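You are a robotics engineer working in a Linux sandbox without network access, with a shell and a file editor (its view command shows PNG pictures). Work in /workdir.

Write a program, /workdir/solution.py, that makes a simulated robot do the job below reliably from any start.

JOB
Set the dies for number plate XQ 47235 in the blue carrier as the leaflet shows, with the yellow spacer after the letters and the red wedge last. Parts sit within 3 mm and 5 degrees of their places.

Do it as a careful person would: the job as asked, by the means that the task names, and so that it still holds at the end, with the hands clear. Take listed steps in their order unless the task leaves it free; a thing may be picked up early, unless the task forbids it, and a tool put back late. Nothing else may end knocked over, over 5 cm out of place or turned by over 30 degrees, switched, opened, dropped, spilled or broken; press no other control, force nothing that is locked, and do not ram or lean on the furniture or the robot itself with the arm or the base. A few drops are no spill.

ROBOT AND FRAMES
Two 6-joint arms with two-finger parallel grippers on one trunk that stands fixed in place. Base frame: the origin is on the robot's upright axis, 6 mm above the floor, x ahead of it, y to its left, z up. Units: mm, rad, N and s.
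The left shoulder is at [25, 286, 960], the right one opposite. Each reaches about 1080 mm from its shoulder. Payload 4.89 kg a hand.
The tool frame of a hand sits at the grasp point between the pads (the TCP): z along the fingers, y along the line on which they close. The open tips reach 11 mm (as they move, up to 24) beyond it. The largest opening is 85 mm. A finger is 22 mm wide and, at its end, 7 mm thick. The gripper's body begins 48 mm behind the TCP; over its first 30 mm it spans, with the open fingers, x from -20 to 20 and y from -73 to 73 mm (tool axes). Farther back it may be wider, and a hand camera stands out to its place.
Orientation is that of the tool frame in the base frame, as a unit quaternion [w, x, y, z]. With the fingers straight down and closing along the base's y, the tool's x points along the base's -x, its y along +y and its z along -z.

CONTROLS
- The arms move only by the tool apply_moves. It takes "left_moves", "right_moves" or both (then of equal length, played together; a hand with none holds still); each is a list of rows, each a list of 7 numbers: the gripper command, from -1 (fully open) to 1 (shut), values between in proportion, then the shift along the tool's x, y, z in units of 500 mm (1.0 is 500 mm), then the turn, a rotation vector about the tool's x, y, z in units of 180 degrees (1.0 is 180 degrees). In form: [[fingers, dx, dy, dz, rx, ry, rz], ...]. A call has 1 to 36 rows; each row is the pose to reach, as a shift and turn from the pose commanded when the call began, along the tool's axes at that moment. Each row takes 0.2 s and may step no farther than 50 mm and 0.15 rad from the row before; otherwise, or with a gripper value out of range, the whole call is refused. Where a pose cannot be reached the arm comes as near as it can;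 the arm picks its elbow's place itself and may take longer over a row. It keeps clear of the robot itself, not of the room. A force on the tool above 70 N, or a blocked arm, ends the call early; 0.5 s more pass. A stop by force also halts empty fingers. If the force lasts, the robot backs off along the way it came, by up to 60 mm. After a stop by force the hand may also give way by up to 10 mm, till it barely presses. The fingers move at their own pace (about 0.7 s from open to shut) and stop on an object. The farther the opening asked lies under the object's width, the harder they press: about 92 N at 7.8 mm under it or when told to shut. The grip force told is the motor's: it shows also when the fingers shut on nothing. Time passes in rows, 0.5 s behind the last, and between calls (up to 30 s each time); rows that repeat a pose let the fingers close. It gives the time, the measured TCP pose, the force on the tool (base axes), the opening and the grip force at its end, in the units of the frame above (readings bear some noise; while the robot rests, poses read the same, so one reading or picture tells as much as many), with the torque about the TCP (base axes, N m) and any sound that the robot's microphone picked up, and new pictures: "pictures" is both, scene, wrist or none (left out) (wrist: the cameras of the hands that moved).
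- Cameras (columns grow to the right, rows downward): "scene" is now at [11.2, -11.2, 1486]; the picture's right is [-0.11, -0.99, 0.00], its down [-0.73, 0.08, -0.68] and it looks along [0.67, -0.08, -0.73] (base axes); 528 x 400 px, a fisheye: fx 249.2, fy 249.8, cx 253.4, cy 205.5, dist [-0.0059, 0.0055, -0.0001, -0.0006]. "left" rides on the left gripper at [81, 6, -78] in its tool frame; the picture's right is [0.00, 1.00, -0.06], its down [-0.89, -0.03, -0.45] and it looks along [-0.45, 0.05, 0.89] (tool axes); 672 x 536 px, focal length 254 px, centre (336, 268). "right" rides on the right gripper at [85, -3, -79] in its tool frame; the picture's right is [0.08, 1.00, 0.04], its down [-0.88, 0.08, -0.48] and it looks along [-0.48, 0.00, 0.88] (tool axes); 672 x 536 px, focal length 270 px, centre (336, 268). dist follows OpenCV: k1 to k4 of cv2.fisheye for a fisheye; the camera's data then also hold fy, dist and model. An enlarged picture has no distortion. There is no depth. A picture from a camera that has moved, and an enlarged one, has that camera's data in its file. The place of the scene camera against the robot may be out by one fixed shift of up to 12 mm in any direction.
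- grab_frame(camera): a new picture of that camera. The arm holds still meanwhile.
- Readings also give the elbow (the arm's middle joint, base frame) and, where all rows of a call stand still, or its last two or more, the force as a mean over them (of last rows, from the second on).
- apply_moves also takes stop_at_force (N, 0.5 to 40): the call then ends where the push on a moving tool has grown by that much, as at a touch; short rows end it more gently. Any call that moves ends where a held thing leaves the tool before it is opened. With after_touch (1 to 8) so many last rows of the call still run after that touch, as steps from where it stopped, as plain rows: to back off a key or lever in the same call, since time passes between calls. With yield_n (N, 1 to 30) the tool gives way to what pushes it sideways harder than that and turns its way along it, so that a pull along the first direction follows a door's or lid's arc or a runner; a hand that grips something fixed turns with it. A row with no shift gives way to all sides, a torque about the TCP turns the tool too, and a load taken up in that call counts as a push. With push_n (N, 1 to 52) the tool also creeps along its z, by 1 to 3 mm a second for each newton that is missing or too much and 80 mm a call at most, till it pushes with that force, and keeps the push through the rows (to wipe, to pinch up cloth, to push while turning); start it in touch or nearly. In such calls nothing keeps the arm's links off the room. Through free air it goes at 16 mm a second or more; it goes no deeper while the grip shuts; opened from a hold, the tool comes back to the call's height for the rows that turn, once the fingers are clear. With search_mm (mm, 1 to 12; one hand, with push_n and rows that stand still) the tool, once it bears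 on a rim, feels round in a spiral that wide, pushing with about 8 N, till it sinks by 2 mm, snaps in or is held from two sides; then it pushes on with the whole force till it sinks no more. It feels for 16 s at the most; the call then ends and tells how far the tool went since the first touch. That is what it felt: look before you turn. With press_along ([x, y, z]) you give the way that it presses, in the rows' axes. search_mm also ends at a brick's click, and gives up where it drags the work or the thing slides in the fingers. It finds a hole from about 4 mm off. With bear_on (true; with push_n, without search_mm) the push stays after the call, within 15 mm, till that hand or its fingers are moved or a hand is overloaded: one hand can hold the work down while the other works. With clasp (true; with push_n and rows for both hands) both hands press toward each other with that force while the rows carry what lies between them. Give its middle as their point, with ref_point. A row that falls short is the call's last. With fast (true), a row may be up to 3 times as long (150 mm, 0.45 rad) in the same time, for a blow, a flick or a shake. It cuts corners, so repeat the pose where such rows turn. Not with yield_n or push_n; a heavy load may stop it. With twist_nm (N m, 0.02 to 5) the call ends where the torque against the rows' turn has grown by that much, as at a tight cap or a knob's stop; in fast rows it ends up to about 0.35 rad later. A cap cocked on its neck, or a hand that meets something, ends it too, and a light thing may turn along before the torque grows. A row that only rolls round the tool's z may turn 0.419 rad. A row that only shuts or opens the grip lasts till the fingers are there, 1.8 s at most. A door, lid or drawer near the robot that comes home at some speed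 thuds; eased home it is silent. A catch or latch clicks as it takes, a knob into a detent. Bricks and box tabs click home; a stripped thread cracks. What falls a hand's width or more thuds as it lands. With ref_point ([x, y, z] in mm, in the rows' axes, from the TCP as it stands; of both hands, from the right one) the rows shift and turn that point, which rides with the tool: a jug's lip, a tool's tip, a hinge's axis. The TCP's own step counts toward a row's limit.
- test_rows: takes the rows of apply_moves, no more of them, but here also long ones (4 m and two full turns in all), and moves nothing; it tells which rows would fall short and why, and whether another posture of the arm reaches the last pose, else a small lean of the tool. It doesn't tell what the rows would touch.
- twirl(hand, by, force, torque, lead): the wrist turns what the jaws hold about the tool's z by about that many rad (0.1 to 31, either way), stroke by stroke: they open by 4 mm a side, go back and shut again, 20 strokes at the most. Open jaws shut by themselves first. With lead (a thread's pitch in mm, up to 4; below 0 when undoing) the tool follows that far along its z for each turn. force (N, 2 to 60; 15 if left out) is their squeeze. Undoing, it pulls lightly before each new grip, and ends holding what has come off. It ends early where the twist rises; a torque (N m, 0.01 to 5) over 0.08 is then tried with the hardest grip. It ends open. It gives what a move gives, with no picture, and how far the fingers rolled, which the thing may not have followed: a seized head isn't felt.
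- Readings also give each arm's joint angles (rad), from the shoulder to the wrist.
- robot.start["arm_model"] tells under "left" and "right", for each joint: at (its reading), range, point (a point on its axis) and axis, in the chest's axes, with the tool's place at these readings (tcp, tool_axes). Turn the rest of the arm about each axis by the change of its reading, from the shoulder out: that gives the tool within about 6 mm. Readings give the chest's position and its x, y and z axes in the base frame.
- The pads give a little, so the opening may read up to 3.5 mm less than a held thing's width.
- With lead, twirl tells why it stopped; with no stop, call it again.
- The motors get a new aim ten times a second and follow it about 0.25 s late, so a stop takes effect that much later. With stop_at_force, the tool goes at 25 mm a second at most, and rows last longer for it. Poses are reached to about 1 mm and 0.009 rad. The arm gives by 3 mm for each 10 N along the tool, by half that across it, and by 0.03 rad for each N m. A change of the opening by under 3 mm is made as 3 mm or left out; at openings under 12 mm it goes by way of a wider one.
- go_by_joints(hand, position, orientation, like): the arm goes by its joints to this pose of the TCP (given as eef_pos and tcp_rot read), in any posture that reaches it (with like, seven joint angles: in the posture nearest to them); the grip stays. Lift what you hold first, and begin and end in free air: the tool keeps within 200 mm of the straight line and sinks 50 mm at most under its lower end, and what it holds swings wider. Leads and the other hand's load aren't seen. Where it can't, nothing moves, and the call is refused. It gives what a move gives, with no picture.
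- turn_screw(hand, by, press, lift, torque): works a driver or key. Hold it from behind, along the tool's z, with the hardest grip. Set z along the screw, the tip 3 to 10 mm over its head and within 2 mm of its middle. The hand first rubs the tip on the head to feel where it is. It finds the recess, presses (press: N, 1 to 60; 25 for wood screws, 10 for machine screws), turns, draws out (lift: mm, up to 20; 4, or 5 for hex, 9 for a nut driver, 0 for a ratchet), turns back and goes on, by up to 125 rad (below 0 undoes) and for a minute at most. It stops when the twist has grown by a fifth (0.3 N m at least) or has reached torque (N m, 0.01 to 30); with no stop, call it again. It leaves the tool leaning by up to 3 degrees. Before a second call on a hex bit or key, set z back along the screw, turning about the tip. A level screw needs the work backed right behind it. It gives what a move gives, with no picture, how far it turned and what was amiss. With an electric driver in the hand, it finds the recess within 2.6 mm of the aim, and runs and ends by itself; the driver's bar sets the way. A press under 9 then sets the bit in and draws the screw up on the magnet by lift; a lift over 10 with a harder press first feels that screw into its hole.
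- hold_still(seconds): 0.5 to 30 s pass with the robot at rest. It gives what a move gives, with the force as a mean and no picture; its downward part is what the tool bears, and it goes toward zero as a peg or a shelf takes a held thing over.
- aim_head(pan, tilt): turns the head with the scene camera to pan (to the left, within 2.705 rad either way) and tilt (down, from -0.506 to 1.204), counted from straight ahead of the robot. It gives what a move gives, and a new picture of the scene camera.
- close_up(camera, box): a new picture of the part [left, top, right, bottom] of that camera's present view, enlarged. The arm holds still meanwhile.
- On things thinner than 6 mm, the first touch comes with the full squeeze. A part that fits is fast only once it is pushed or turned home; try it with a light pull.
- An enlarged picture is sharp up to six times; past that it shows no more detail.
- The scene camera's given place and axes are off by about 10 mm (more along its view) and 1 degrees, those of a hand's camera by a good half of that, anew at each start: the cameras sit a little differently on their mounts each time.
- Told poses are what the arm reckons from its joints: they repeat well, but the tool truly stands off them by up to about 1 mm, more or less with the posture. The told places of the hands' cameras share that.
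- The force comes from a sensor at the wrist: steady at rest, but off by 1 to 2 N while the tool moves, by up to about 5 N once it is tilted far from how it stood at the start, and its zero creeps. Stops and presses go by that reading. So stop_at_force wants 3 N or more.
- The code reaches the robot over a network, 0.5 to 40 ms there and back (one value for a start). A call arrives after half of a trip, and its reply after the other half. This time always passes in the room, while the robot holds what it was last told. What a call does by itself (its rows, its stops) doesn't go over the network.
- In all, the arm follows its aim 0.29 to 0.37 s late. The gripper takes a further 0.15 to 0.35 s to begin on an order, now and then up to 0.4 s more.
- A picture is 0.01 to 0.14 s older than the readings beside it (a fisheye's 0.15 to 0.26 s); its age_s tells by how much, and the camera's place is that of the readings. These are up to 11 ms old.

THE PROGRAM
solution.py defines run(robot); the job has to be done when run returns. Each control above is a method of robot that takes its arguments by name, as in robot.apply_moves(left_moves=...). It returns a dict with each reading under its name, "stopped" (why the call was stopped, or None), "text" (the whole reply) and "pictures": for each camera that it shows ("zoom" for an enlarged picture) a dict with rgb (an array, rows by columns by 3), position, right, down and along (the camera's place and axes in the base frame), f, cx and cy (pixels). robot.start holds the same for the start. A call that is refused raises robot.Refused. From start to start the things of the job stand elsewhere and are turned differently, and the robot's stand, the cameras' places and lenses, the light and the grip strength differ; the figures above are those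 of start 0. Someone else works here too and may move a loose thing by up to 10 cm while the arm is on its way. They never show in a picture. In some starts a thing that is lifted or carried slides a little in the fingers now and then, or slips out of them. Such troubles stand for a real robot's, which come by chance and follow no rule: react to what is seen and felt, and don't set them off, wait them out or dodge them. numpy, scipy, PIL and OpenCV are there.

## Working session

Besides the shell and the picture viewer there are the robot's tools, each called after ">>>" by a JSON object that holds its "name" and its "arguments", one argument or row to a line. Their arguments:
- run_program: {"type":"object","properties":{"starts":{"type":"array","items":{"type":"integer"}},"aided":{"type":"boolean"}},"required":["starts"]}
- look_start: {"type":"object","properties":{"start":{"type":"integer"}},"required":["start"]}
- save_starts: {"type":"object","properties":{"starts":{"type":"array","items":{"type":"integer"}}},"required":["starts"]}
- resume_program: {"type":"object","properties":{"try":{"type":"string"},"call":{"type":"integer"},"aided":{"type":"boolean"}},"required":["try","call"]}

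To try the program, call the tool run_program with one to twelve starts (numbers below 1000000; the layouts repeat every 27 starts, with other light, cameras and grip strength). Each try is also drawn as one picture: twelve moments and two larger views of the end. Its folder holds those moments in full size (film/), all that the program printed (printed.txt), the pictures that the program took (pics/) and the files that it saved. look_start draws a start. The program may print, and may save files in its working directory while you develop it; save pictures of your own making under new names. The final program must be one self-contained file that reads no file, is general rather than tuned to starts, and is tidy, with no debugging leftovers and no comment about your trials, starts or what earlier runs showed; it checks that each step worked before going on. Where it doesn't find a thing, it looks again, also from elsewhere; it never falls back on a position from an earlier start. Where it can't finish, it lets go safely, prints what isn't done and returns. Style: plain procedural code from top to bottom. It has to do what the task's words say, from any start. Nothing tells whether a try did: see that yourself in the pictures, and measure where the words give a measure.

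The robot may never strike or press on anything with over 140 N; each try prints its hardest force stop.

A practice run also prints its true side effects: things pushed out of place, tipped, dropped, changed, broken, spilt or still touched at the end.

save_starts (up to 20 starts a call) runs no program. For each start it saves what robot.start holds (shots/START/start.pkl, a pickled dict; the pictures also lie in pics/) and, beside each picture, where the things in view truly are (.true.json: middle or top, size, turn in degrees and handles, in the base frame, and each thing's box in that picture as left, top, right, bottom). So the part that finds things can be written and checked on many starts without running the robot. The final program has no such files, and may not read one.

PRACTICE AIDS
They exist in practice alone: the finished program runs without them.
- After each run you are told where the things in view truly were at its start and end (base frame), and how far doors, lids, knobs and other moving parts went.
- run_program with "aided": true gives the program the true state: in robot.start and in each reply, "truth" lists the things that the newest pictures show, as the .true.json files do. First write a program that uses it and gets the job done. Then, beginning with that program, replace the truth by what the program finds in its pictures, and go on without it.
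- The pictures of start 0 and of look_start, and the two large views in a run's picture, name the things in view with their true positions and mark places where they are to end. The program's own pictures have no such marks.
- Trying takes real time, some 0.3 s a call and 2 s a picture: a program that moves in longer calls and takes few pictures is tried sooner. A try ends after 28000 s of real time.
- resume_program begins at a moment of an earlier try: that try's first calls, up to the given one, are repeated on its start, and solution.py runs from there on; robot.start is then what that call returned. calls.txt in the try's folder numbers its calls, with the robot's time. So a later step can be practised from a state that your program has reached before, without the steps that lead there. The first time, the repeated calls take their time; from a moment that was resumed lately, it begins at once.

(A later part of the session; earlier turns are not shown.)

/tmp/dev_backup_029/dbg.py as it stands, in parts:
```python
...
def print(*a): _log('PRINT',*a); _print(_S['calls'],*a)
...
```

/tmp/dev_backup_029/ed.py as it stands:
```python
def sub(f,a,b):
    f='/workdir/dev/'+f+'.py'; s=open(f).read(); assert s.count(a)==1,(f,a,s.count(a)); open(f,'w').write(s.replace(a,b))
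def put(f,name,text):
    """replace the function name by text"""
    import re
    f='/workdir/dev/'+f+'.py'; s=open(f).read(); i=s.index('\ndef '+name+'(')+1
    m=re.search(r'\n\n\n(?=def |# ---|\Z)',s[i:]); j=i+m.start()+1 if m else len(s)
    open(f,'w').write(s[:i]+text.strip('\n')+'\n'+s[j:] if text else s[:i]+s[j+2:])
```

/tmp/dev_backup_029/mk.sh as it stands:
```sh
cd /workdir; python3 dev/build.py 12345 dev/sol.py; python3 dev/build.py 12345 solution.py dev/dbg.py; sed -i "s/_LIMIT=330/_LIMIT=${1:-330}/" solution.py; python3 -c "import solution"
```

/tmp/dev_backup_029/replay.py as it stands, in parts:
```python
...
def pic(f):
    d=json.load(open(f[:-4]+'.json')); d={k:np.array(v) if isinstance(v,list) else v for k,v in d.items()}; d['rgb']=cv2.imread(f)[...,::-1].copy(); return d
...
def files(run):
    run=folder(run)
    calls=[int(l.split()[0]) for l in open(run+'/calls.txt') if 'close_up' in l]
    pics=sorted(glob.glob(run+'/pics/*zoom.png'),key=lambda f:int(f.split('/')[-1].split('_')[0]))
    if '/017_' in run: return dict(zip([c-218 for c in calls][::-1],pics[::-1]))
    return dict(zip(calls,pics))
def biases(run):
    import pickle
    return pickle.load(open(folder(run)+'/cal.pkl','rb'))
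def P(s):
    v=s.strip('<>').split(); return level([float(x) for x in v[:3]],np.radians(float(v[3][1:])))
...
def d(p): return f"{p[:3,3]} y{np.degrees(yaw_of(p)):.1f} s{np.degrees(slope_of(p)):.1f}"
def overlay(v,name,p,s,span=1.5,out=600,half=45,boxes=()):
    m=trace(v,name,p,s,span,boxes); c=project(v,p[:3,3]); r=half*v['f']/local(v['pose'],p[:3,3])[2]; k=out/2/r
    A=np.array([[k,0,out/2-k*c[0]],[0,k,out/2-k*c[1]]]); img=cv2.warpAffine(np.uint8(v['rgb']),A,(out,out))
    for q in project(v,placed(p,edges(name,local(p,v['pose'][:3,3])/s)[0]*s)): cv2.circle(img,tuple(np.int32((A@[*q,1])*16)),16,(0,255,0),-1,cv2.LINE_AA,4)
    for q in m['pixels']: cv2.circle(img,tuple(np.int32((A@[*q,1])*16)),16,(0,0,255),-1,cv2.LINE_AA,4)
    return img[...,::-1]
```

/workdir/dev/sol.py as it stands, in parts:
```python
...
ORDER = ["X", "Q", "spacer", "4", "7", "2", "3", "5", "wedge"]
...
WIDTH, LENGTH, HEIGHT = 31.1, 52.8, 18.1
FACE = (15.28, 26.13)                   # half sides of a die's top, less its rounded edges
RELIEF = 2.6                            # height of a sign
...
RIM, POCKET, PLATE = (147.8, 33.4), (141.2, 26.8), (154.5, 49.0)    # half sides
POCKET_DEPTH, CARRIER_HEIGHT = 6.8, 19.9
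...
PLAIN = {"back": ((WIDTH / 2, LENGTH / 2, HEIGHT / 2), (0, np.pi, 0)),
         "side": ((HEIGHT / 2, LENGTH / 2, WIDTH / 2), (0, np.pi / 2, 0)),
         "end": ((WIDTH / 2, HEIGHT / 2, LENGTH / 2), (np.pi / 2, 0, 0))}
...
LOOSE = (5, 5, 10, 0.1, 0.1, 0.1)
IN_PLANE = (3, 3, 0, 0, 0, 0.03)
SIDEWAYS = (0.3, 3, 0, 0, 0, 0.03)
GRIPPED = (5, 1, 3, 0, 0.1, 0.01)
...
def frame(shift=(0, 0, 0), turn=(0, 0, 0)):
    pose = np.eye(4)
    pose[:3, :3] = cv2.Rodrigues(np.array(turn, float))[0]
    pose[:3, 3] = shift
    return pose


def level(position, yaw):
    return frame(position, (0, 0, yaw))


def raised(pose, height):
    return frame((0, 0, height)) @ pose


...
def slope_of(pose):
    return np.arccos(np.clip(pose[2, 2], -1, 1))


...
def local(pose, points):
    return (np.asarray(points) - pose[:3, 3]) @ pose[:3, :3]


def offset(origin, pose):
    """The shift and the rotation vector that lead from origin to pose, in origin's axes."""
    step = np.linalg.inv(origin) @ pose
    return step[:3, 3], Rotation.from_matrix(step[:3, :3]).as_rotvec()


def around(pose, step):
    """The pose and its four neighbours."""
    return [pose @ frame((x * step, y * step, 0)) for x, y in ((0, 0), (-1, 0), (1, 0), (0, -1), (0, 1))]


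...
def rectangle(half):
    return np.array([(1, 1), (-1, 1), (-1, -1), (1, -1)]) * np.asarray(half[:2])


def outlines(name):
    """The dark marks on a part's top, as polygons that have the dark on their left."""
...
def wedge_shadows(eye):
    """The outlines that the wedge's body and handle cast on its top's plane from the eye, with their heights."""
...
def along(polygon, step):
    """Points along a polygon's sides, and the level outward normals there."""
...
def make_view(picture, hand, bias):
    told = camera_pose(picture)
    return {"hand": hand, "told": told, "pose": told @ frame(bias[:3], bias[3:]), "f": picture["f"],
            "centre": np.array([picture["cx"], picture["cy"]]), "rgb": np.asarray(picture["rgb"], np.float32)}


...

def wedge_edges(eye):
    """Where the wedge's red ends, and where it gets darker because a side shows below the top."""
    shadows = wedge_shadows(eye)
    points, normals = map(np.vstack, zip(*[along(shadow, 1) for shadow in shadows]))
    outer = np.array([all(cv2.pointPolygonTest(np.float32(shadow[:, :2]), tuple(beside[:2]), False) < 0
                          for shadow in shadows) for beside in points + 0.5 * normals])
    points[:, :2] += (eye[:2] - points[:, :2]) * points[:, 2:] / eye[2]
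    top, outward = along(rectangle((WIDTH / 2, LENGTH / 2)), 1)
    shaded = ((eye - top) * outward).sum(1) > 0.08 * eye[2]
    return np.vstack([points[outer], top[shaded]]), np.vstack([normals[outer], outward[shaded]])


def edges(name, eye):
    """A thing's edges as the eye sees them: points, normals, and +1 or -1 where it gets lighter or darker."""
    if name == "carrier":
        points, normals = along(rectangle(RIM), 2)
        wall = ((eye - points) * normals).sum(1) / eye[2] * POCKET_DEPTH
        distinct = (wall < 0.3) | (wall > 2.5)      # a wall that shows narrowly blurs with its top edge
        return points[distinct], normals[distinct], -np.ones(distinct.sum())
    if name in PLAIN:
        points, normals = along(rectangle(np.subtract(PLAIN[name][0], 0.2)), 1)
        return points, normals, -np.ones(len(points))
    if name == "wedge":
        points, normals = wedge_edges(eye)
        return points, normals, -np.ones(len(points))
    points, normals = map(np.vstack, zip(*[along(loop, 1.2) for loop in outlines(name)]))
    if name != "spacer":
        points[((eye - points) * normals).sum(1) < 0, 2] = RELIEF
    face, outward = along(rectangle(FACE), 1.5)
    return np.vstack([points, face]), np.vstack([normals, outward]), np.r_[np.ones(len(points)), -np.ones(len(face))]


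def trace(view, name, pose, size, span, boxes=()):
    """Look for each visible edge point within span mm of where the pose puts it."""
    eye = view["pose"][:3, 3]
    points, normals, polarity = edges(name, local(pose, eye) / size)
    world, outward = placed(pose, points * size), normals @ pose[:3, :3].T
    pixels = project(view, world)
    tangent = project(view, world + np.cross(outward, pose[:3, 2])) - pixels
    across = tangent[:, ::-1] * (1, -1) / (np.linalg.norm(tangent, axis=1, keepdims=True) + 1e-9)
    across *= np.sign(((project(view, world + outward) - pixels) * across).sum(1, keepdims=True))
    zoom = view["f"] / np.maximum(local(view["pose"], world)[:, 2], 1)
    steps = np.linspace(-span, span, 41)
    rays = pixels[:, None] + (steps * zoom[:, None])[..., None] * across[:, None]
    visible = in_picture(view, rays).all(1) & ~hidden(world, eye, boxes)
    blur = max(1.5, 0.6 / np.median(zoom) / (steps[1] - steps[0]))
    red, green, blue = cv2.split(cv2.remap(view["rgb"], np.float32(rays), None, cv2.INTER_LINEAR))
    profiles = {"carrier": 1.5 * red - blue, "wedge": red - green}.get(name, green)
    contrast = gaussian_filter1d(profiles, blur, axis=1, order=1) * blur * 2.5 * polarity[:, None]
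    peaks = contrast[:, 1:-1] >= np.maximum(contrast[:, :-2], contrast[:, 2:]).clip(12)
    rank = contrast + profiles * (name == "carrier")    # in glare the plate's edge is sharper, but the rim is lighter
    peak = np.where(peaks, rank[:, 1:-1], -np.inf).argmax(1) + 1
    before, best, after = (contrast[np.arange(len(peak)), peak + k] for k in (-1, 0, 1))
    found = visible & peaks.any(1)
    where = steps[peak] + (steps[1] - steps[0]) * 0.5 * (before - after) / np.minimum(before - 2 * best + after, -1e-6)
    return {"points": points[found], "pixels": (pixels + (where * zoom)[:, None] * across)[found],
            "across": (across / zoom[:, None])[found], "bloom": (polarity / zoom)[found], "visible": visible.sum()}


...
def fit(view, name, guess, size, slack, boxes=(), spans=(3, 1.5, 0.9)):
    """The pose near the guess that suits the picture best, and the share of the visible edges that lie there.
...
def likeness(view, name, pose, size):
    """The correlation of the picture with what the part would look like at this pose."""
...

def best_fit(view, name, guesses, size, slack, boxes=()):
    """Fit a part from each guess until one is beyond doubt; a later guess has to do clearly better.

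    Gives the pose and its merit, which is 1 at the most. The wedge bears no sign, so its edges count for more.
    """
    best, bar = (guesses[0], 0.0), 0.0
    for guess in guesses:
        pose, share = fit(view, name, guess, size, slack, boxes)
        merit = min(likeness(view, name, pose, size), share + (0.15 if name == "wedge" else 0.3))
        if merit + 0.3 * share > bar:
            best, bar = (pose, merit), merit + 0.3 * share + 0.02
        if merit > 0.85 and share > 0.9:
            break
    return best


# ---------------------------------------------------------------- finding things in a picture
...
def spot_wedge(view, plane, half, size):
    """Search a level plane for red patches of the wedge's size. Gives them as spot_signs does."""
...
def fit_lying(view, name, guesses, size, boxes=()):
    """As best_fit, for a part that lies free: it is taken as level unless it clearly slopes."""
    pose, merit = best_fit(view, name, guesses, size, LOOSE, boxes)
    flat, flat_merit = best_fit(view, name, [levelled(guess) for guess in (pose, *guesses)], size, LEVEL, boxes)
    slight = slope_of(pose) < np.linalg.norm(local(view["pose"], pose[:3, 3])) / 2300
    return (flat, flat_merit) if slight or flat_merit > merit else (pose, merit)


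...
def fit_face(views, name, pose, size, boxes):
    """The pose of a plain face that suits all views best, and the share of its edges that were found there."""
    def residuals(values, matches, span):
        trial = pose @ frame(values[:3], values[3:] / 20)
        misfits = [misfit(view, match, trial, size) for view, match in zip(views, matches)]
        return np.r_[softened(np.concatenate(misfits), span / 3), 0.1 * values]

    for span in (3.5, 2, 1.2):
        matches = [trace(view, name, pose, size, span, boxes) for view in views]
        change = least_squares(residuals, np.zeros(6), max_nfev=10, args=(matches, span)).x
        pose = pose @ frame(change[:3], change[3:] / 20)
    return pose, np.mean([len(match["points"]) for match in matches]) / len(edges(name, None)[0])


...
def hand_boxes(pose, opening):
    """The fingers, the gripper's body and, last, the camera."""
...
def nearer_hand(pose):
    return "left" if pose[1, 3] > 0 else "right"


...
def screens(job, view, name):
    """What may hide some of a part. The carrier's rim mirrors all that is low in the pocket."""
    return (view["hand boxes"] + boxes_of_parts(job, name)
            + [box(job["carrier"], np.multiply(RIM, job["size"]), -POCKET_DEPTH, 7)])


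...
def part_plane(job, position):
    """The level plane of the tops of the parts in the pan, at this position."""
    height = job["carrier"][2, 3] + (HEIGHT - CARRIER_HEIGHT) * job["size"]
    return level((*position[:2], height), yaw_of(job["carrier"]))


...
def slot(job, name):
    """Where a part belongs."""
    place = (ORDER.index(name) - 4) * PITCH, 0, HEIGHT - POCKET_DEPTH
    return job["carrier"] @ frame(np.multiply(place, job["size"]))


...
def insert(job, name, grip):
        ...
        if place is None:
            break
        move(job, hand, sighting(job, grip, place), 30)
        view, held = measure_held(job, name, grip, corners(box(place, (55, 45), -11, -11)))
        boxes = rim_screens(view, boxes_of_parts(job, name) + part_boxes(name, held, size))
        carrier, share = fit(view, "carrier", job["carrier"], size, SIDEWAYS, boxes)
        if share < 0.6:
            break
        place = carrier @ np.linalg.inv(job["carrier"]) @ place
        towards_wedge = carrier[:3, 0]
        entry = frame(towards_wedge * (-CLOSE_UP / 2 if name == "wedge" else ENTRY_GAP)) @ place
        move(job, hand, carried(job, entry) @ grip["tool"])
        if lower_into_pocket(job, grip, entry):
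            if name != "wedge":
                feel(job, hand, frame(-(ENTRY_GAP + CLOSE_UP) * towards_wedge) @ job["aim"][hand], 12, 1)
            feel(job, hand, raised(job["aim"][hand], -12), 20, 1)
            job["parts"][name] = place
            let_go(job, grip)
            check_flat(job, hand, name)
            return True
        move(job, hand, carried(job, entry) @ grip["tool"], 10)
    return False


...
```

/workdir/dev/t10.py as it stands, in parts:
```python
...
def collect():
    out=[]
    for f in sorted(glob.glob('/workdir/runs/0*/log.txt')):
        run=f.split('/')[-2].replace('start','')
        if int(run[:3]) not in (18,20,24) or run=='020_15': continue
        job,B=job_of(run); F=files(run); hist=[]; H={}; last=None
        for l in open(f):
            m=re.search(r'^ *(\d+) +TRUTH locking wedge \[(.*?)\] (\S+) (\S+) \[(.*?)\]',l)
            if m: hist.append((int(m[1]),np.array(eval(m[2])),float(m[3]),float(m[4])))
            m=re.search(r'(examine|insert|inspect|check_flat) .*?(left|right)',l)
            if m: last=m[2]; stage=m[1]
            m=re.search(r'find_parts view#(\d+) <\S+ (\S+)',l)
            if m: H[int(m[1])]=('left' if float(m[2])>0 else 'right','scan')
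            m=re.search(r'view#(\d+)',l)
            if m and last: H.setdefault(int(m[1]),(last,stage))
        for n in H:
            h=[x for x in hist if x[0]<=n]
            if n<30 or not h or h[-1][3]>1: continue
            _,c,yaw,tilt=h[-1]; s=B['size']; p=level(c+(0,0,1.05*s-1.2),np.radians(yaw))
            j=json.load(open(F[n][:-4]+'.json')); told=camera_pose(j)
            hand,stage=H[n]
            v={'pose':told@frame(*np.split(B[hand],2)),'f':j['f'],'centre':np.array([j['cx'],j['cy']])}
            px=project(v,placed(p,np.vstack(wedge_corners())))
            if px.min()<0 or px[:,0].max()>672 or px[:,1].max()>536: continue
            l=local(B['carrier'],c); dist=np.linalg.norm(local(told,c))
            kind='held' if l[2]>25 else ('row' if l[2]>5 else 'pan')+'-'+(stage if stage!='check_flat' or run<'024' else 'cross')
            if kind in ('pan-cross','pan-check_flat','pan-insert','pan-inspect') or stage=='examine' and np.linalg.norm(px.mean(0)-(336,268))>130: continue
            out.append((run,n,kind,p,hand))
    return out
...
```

View /tmp/m.png

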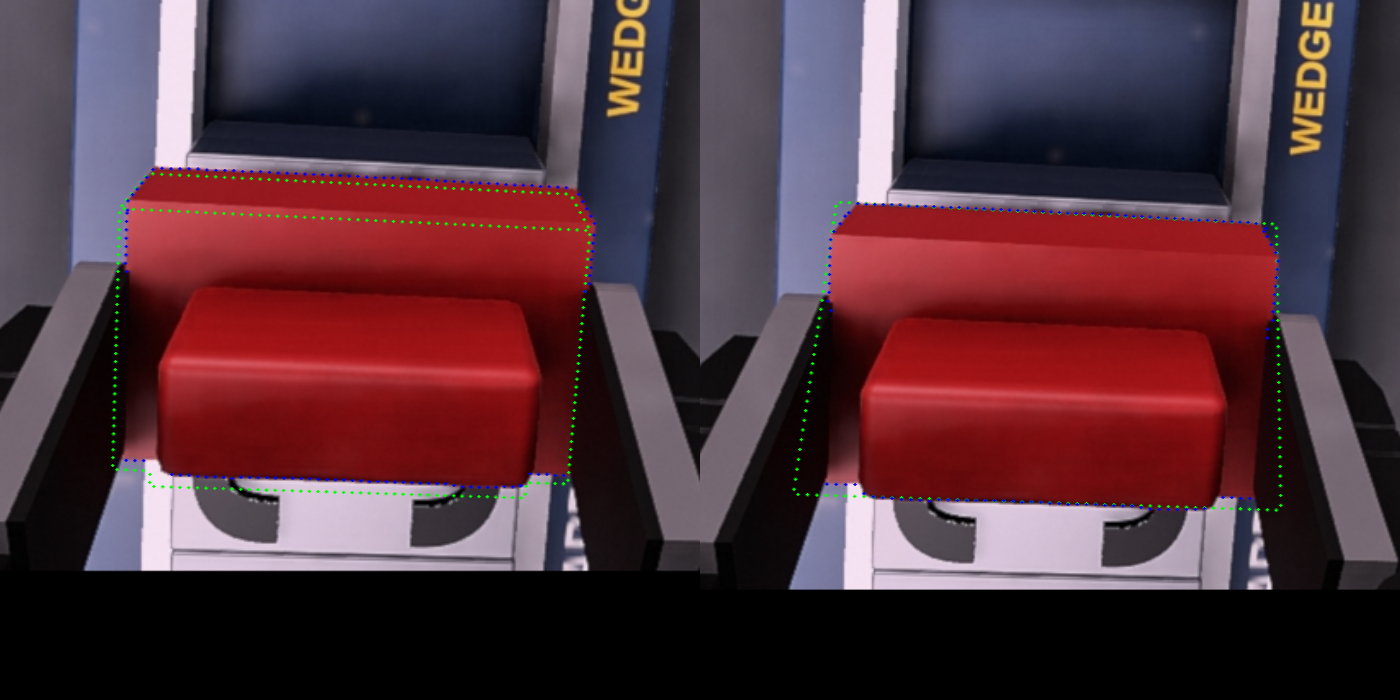

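View /tmp/m2.png

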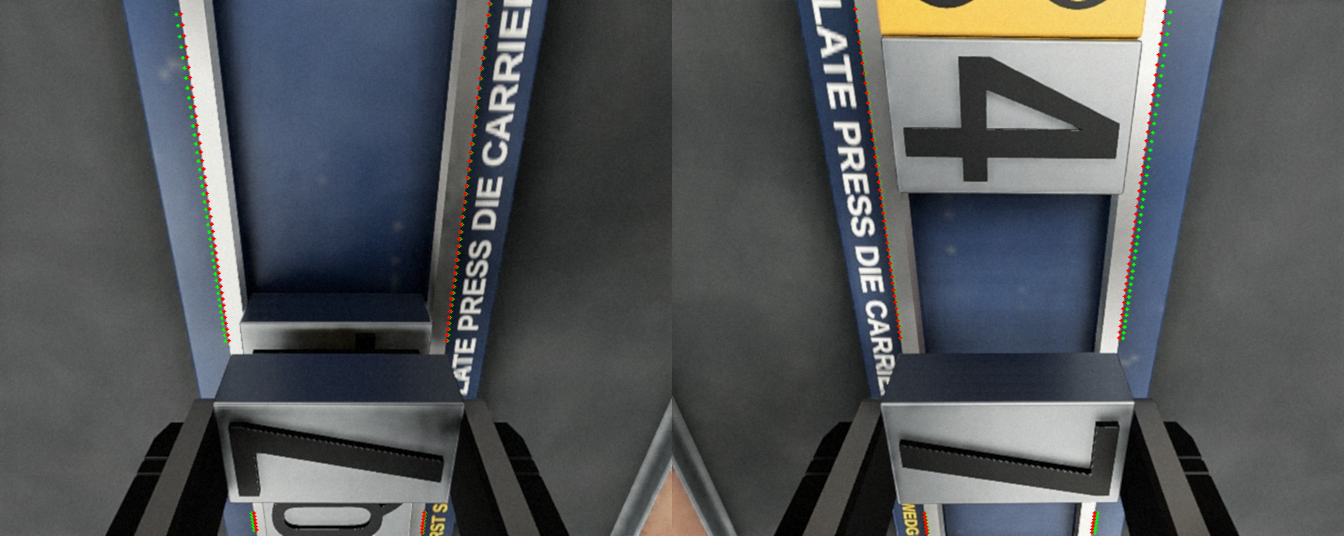

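```bash
cd /workdir && cp dev/sol.py dev/sol_old.py && cat > /tmp/e5.py <<'E'
from ed import *
put('p2','wedge_edges','''def wedge_edges(eye):
    """Where the wedge's red ends, and where it gets darker because a side shows below the top."""
    shadows = wedge_shadows(eye)
    points, normals = map(np.vstack, zip(*[along(shadow, 1) for shadow in shadows]))
    outer = np.array([all(cv2.pointPolygonTest(np.float32(shadow[:, :2]), tuple(beside[:2]), False) < 0
                          for shadow in shadows) for beside in points + 0.5 * normals])
    points[:, :2] += (eye[:2] - points[:, :2]) * points[:, 2:] / eye[2]
    top, outward = along(rectangle((WIDTH / 2, LENGTH / 2)), 1)
    shaded = ((eye - top) * outward).sum(1) > 0.08 * eye[2]
    return [(points[outer], normals[outer], (1, -1, 0), -1), (top[shaded], outward[shaded], (1, 0, 0), -1)]
''')
put('p2','edges','''def edges(name, eye):
    """A thing's edges as the eye sees them, in groups.

    A group has points, normals, a mix of red, green and blue, and +1 or -1 as that mix rises or falls along them.
    """
    if name == "carrier":
        points, normals = along(rectangle(RIM), 2)
        wall = ((eye - points) * normals).sum(1) / eye[2] * POCKET_DEPTH
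        distinct = (wall < 0.3) | (wall > 2.5)      # a wall that shows narrowly blurs with its top edge
        return [(points[distinct], normals[distinct], (1.5, 0, -1), -1)]
    if name in PLAIN:
        return [(*along(rectangle(np.subtract(PLAIN[name][0], 0.2)), 1), (0, 1, 0), -1)]
    if name == "wedge":
        return wedge_edges(eye)
    points, normals = map(np.vstack, zip(*[along(loop, 1.2) for loop in outlines(name)]))
    if name != "spacer":
        points[((eye - points) * normals).sum(1) < 0, 2] = RELIEF
    return [(points, normals, (0, 1, 0), 1), (*along(rectangle(FACE), 1.5), (0, 1, 0), -1)]
''')
sub('p2','''    points, normals, polarity = edges(name, local(pose, eye) / size)
''','''    rows = [(point, normal, mix, sign) for points, normals, mix, sign in edges(name, local(pose, eye) / size)
            for point, normal in zip(points, normals)]
    points, normals, mixes, polarity = map(np.array, zip(*rows))
''')
sub('p2','''    red, green, blue = cv2.split(cv2.remap(view["rgb"], np.float32(rays), None, cv2.INTER_LINEAR))
    profiles = {"carrier": 1.5 * red - blue, "wedge": red - green}.get(name, green)
''','''    profiles = (cv2.remap(view["rgb"], np.float32(rays), None, cv2.INTER_LINEAR) * mixes[:, None]).sum(2)
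''')
sub('p2','len(edges(name, None)[0])','len(edges(name, None)[0][0])')
put('p2','best_fit','''def best_fit(view, name, guesses, size, slack, boxes=()):
    """Fit a part from each guess until one is beyond doubt. A pose that is turned from the first has to do better.

    Gives the pose and its merit, which is 1 at the most. The wedge bears no sign, so its edges count for more.
    """
    best, bar = (guesses[0], 0.0), 0.0
    for guess in guesses:
        pose, share = fit(view, name, guess, size, slack, boxes)
        merit = min(likeness(view, name, pose, size), share + (0.15 if name == "wedge" else 0.3))
        rank = merit + 0.3 * share - 0.25 * np.linalg.norm(offset(guesses[0], pose)[1])
        if rank > bar:
            best, bar = (pose, merit), rank + 0.02
        if merit > 0.85 and share > 0.9:
            break
    return best
''')
sub('p1','SIDEWAYS = (0.3, 3, 0, 0, 0, 0.03)','SIDEWAYS = (0.3, 3, 3, 0, 0, 0.03)')
sub('p5','''        place = carrier @ np.linalg.inv(job["carrier"]) @ place
''','''        place = raised(carrier, job["carrier"][2, 3] - carrier[2, 3]) @ np.linalg.inv(job["carrier"]) @ place
''')
E
PYTHONPATH=dev python3 /tmp/e5.py && bash dev/mk.sh 700 && sed -i "s/edges(name,local(p,v\['pose'\]\[:3,3\])\/s)\[0\]\*s/np.vstack([g[0] for g in edges(name,local(p,v['pose'][:3,3])\/s)])*s/" dev/replay.py && cat dev/t13.py && grep -h "measure_held" -B1 runs/02[4-9]*/log.txt runs/030*/log.txt | grep best_fit | python3 -c "
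import sys,re,numpy as np
for l in sys.stdin:
    m=re.search(r' s(\S+)> ([\d.]+)\) (\S+) .*moved \[(.*)\]',l); v=np.array(m[4].split(),float)
    if float(m[1])>3.5 or abs(v[0])>2.5 or abs(v[2])>4.5 or float(m[2])<.84: print(m[3],m[1],m[2],v)
"
```

```text
# does the upright-wedge detector reject tumbled wedges and accept upright ones?
from t11 import *
def detect(v,plane,s,half=(130,130)):
    out=[]
    for name,gs in spot_wedge(v,plane,half,s):
        p,m=fit_lying(v,name,gs,s); out.append((m,likeness(v,name,p,s),support(v,trace(v,name,p,s,.9),p,s),np.degrees(slope_of(p)),p[2,3]-plane[2,3],p))
    return max(out,key=lambda x:x[0]) if out else (0,0,0,0,0,np.eye(4))
def render(v,pose,s,rng):
    from scipy.spatial import ConvexHull
    k=4; img=np.full((536*k,672*k,3),(95,92,96),np.uint8); eye=v['pose'][:3,3]
    parts=[placed(pose,c*s) for c in wedge_corners()]
    if local(pose,eye)[2]<0: parts=parts[::-1]
    for pts in parts:
        h=ConvexHull(pts)
        for tri,eq in zip(h.simplices,h.equations):
            if eq[:3]@(eye-pts[tri[0]])>0:
                l=.35+.65*max(eq[2],0); cv2.fillPoly(img,[np.int32((project(v,pts[tri])+.5)*k*16)],(220*l,70*l*l,50*l*l),shift=4)
    w=dict(v); w['rgb']=cv2.GaussianBlur(np.float32(cv2.resize(img,(672,536),interpolation=cv2.INTER_AREA)),(0,0),1.)+np.float32(rng.normal(0,1.5,(536,672,3))); return w
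if __name__=='__main__':
  B=biases('13_2'); s=B['size']
  if 'real' in sys.argv:
    for l in open('../runs/017_start2/log.txt'):
        m=re.search(r'find_parts view#(\d+) (<.*?>)',l)
        if m and (55<int(m[1])<65 or int(m[1])>335):
            r=detect(view_of(17,int(m[1]),'right',B['right']),P(m[2]),s); print(m[1],np.array(r[:5]))
  if 'up' in sys.argv:
    A=collections.defaultdict(list)
    for e in D:
        if 'scan' in e[2]:
            job,v,bx=setup(*e); r=detect(v,part_plane(job,e[3][:3,3]),job['size'],(40,40)); A[e[2]].append(r[:5])
            if r[0]<.9 or r[3]>0: print(e[:3],np.array(r[:5]))
    for k,a in A.items(): print(k,len(a),*[np.percentile(c,(0,3,10,50,100)) for c in np.array(a).T])
  if 'syn' in sys.argv:
    plane=P('<773.2 -254.4 756.8 y-91.5>'); V=[view_of(17,n,'right',B['right']) for n in (356,358,360,362)]
    for kind,turn in (('up',(0,0,0)),('lean',(0,.35,0)),('side',(0,np.pi/2,0)),('end',(np.pi/2,0,0)),('down',(0,np.pi,0)),('118',(0,2.06,0)),('end115',(2.0,0,0))):
        a=[]
        for i in range(24):
            p=level(plane[:3,3]+(*rng.uniform(-80,80,2),0),rng.uniform(0,7))@frame(turn=turn); p=raised(p,plane[2,3]-18*s-placed(p,np.vstack(wedge_corners())*s)[:,2].min())
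            a.append(detect(render(V[i%4],p,s,rng),plane,s)[:5])
        a=np.array(a); ok=(a[:,0]>.87)&(a[:,4]>-35)&(a[:,4]<50); print(kind,'accepted',ok.sum(),'merit',np.percentile(a[:,0],(0,50,100)),'like',np.percentile(a[:,1],(0,50,100)),'share',np.percentile(a[:,2],(0,50,100)))
        if kind not in('up','lean'): print(a[ok][:6])
7 1.3 0.90 [-3.5 -0.4 -2. ]
wedge 2.3 0.83 [-0.   0.5 -0.6]
4 1.2 0.79 [0.7 0.2 0.6]
spacer 0.2 0.94 [ 0.   0.4 -7. ]
wedge 6.5 0.94 [ 1.1 -0.4  0.6]
wedge 0.3 0.83 [ 0.4 -0.4 -0.8]
wedge 0.3 0.83 [ 0.   0.1 -0.8]
spacer 4.5 0.94 [-1.6  0.1 -6.9]
wedge 7.6 0.95 [ 1.8 -0.3 -0.3]
wedge 8.4 0.94 [ 2.6 -0.5  1.1]
wedge 1.8 0.80 [ 1.5  0.8 -1.2]
wedge 7.7 0.75 [0.3 0.6 1.7]
spacer 1.0 0.92 [ 0.7 -0.1 -5. ]
4 7.2 0.96 [-0.1  0.  -5.9]
wedge 6.0 0.94 [ 1.7 -0.2  1.6]
wedge 0.5 0.77 [ 1.3  0.3 -0.5]
wedge 2.7 0.79 [ 1.   0.3 -0.4]
4 0.2 0.93 [ 0.1 -0.1 -4.7]
7 0.4 0.95 [ 0.4 -0.2 -5.1]
Q 3.1 0.95 [ 0.9 -0.5 -7.8]
wedge 10.5 0.91 [-2.5  0.3  1.8]
wedge 1.6 0.82 [-0.7  1.  -0.4]
wedge 0.7 0.79 [-0.2  0.  -0.5]
Q 0.4 0.92 [-0.1  0.  -6.2]
wedge 0.3 0.82 [0.1 0.3 0.3]
wedge 26.3 0.82 [ 5.7 -0.7  4.8]
wedge 3.4 0.83 [0.4 0.4 0.9]
wedge 0.8 0.80 [ 0.4 -0.4 -0. ]
```

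```bash
cd /workdir/dev && cat t11.py | cut -c1-260
```

```text
# evaluate wedge fits on the data set
from t4 import *
import collections
D=pickle.load(open('/tmp/wedge.pkl','rb')); rng=np.random.default_rng(0); R=collections.defaultdict(list); jobs={}
def setup(run,n,kind,p,hand):
    if run not in jobs:
        job,B=job_of(run); job['size'],job['carrier']=B['size'],B['carrier']; job['bias']={h:B[h] for h in SIDE}; jobs[run]=job
    job=jobs[run]; s=job['size']; job['parts']={}
    if kind[:3]=='row': job['parts']={k:slot(job,k)@frame((-1.8,0,0)) for k in ORDER[:-1]}
    v=full_view(run,n,hand,job,65 if kind[-4:]!='scan' else 85)
    bx=hand_boxes(v['tool'],LENGTH*s-2)[:4] if kind=='held' else [] if 'scan' in kind else (sol.screens(job,v,'wedge') if hasattr(sol,'screens') else v['hand boxes']+boxes_of_parts(job))
    return job,v,bx
import os
if os.environ.get('P'): sol.P1,sol.P2,sol.P3,sol.P4=eval(os.environ['P'])
if __name__=='__main__':
  for run,n,kind,p,hand in D:
    if len(sys.argv)>1 and not any(a in kind for a in sys.argv[1:]): continue
    job,v,bx=setup(run,n,kind,p,hand); s=job['size']
    g=p@frame(rng.normal(0,.7,3),rng.normal(0,.025,3)*((0,1,0) if kind=='held' else 1))
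    slack=GRIPPED if kind=='held' else LEVEL if 'scan' in kind else IN_PLANE if 'inspect' in kind else LOOSE
    if slack[4]==0: g=levelled(g)
    if slack[2]==0: g[2,3]=slot(job,'wedge')[2,3]
    gs=[g@frame((x,y,0)) for x,y in ((0,0),(2,0),(-2,0),(0,2),(0,-2))]; q,_=best_fit(v,'wedge',gs,s,slack,bx); sh=support(v,trace(v,'wedge',q,s,.9,bx),q,s); e=offset(levelled(p),q)
    R[kind].append((*e[0],*np.degrees(e[1]),sh,likeness(v,'wedge',q,s),run,n,q))
  pickle.dump(dict(R),open('/tmp/res.pkl','wb'))
  for k,r in sorted(R.items()):
    a=np.array([x[:8] for x in r]); print('%-15s n=%d dz %.1f+-%.1f'%(k,len(r),np.median(a[:,2]),a[:,2].std()),'rms',np.sqrt((a[:,:6]**2).mean(0)),'max',np.abs(a[:,:6]).max(0),'share',np.percentile(a[:,6],(0,10,50)),'like',np.percentile(a[:,7],(0,10,50)))
```

```bash
cd /workdir/dev && cat > t15.py <<'E'
# old against new wedge fits on all logged wedge views: python3 t15.py MODULE RUNS...
from replay import *
import importlib,collections,pickle
M=importlib.import_module(sys.argv[1]); R=collections.defaultdict(list); rng=np.random.default_rng(0)
for f in sorted(sum((glob.glob('/workdir/runs/%s_*/log.txt'%a) for a in sys.argv[2:]),[])):
    run=f.split('/')[-2].replace('start',''); cal=biases(run); s=cal['size']; F=files(run); T=None; ctx=''; done=set()
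    job={'size':s,'carrier':cal['carrier'],'parts':{}}; hand='left'; lines=open(f).read().split('\n')
    for i,l in enumerate(lines):
        m=re.search(r'TRUTH locking wedge \[(.*?)\] (\S+) (\S+) \[(.*?)\]',l)
        if m: c=eval(m[1]); T=level((c[0],c[1],c[2]+(HEIGHT-17.05)*s),np.radians(float(m[2]))); tilt=float(m[3])
        m=re.search(r' (examine|insert|check_flat|inspect) .*?(left|right)',l)
        if m: ctx,hand=m[1],m[2]
        m=re.search(r'best_fit -> \((<.*>) .* wedge view#(\d+)',l); kind=ctx; n=m and int(m[2]); h=hand
        m2=re.search(r'seated  view#(\d+) wedge',l)
        if m2: n=int(m2[1])
        m3=re.search(r'find_parts view#(\d+) (<.*?>) \((\d+) (\d+)\)',l)
        if m3 and T is not None and (np.abs(local(P(m3[2]),T[:3,3])[:2])<(int(m3[3]),int(m3[4]))).all(): n=int(m3[1]); kind='scan'; h=nearer_hand(P(m3[2]))
        if not n or n in done or T is None or tilt>1: continue
        done.add(n); v=make_view(pic(F[n]),h,cal[h]); tool=v['told']@np.linalg.inv(cal['mount'][h]); v['hand boxes']=hand_boxes(tool,65)[:-1]
        job['parts']={k:slot(job,k)@frame((-1.8,0,0)) for k in ORDER[:-1]}
        if kind=='insert':
            g=T@frame((rng.normal(0,1),0,0)); sl=sorted(product((0, 4, -4, 8, -8), (0, -4, 4, -8), (0, 0.2, -0.2)), key=np.linalg.norm)
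            bx=hand_boxes(tool,LENGTH*s-2)[:4]; q,me=M.best_fit(v,'wedge',[g@frame((x,0,z),(0,p,0)) for x,z,p in sl],s,GRIPPED,bx)
        elif kind=='scan':
            bx=[]; rs=[M.fit_lying(v,'wedge',gs,s) for _,gs in M.spot_wedge(v,part_plane(job,T[:3,3]),(40,40),s)]; q,me=max(rs,key=lambda r:r[1],default=(T,0))
        else:
            bx=screens(job,v,'wedge'); g=T@frame((*rng.normal(0,.7,2),0))
            if kind!='examine': g[2,3]=slot(job,'wedge')[2,3]
            q,me=M.fit_lying(v,'wedge',around(g,3),s,bx) if kind=='examine' else M.best_fit(v,'wedge',around(g,1.5),s,LOOSE if kind=='check_flat' else IN_PLANE,bx)
        e=offset(T,q); R[kind].append((*e[0],np.degrees(slope_of(q)),me))
        if me<.85 or slope_of(q)>.06: print(run,n,kind,np.array(R[kind][-1]))
for k,a in sorted(R.items()):
    a=np.array(a); print('%-11s n=%d'%(k,len(a)),'rms',np.sqrt((a[:,:4]**2).mean(0)),'max',np.abs(a[:,:4]).max(0),'merit',np.percentile(a[:,4],(0,5,20,50)))
E
(OMP_NUM_THREADS=1 python3 t15.py sol_old 025 026 027 029 030 > /tmp/o.txt 2>&1 &  OMP_NUM_THREADS=1 python3 t15.py sol 025 026 027 029 030 > /tmp/n.txt 2>&1; wait); cat /tmp/o.txt; echo; cat /tmp/n.txt
```

```text
025_17 274 insert [ 3.33  0.11  2.25 15.54  0.93]
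025_30 257 insert [ 0.69  0.04 -0.58  0.33  0.83]
025_38 207 examine [-0.52 -7.2  -1.12  0.    0.  ]
025_39 198 insert [-0.03 -0.53 -2.72  0.76  0.81]
025_42 236 insert [-1.42  0.56 -0.67  6.94  0.95]
025_44 215 insert [ 0.19  1.26 -2.86  1.85  0.84]
025_44 221 check_flat [ 0.82  0.46 -3.45  0.2   0.84]
026_60 229 insert [-0.94  1.43 -2.06  3.45  0.94]
026_61 202 insert [ 0.77  0.91 -2.61  1.    0.82]
027_69 281 insert [-0.82 -0.8  -0.76 15.61  0.9 ]
027_71 268 insert [ 1.37 -0.07 -0.68  6.12  0.94]
027_71 274 check_flat [ 0.73  1.17  0.08 12.99  0.9 ]
027_81 227 insert [-0.77  0.05 -1.86  0.1   0.85]
029_84 256 insert [ 0.89 -0.   -0.76  1.52  0.8 ]
029_86 218 insert [ 1.42  0.4  -2.04  0.66  0.8 ]
029_90 286 insert [ 0.21 -0.59  0.3   4.19  0.96]
029_93 207 check_flat [-1.3  -0.39 -0.91  0.33  0.84]
029_95 287 insert [ 1.76  0.05  0.21 10.47  0.91]
029_95 299 scan [-1.02  1.1  -2.55 10.28  0.97]
029_95 340 scan [-1.16  1.25 -2.9  10.31  0.97]
029_95 395 scan [-0.5   0.85 -2.79  7.19  0.98]
029_95 428 scan [-0.72  1.23 -1.86  7.49  0.98]
029_95 459 scan [-0.6   1.08 -1.88  7.19  0.98]
029_95 523 scan [-0.22  0.94 -2.69 10.17  0.96]
029_95 525 scan [-0.09  1.46 -2.52  7.28  0.99]
029_95 576 scan [-0.27  1.3  -3.2   7.91  0.99]
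029_95 660 scan [  6.67  11.94 -10.03   0.     0.84]
030_95 225 insert [-0.87 -0.53 -0.56  1.47  0.82]
030_96 216 insert [-0.73 -0.66 -1.08  0.72  0.78]
030_97 294 insert [-1.01 -0.87 -1.65  1.43  0.79]
030_98 35 scan [ 0.64  1.67 -3.27 12.86  0.96]
030_98 201 insert [ 4.28 -0.19  3.28 26.21  0.87]
030_99 247 insert [ 0.02  0.62 -2.71  2.19  0.83]
check_flat  n=51 rms [0.88 0.62 1.89 1.97] max [ 1.7   1.64  3.45 12.99] merit [0.84 0.85 0.9  0.95]
examine     n=77 rms [0.65 1.02 1.55 0.  ] max [1.63 7.2  3.13 0.  ] merit [0.   0.93 0.98 1.  ]
insert      n=55 rms [1.08 0.59 1.73 5.15] max [ 4.28  1.43  3.28 26.21] merit [0.78 0.8  0.85 0.88]
inspect     n=51 rms [1.19 0.67 0.69 0.  ] max [2.73 1.91 3.01 0.  ] merit [0.98 0.98 0.99 0.99]
scan        n=97 rms [1.64 2.32 5.12 2.79] max [ 6.67 11.94 13.12 12.86] merit [0.84 0.91 0.96 0.98]

025_38 207 examine [-5.63  2.05  8.32  0.    0.  ]
025_39 198 insert [ 0.12 -0.52 -2.72  0.13  0.82]
025_44 215 insert [-0.01  1.23 -2.59  1.07  0.83]
026_61 202 insert [ 1.13  0.91 -2.87  1.88  0.81]
027_69 281 insert [-0.8  -0.8  -0.75 15.61  0.9 ]
027_81 227 insert [-0.79  0.05 -1.84  0.09  0.83]
029_86 218 insert [ 1.43  0.4  -2.04  0.69  0.8 ]
029_95 299 scan [-1.06  1.02 -2.49 10.04  0.97]
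029_95 340 scan [-1.24  1.16 -2.43  9.9   0.97]
029_95 523 scan [ 0.06  0.94 -3.08  9.81  0.96]
029_95 658 scan [ 11.64  13.34 -24.19   0.     0.79]
029_95 660 scan [ 6.77 13.41 -9.27  0.    0.68]
029_95 664 scan [ 7.81  4.54 -8.65  0.    0.78]
029_95 683 scan [ 10.81  13.45 -22.48   0.     0.81]
030_95 225 insert [-0.85 -0.53 -0.53  1.31  0.84]
030_97 294 insert [-0.15 -0.86 -1.99  0.04  0.81]
030_98 35 scan [ 0.41  1.44 -2.55 12.42  0.96]
check_flat  n=51 rms [0.87 0.68 2.04 0.78] max [2.09 2.35 5.87 1.58] merit [0.88 0.94 0.95 0.97]
examine     n=77 rms [0.91 0.65 1.81 0.  ] max [5.63 2.05 8.32 0.  ] merit [0.   0.98 0.99 1.  ]
insert      n=55 rms [0.69 0.59 1.71 2.29] max [ 1.43  1.45  2.87 15.61] merit [0.8  0.82 0.87 0.89]
inspect     n=51 rms [0.99 0.61 0.69 0.  ] max [2.47 1.83 3.01 0.  ] merit [0.96 0.98 0.99 0.99]
scan        n=97 rms [2.49 3.1  6.6  2.15] max [11.64 13.45 24.19 12.42] merit [0.68 0.9  0.95 0.98]
```

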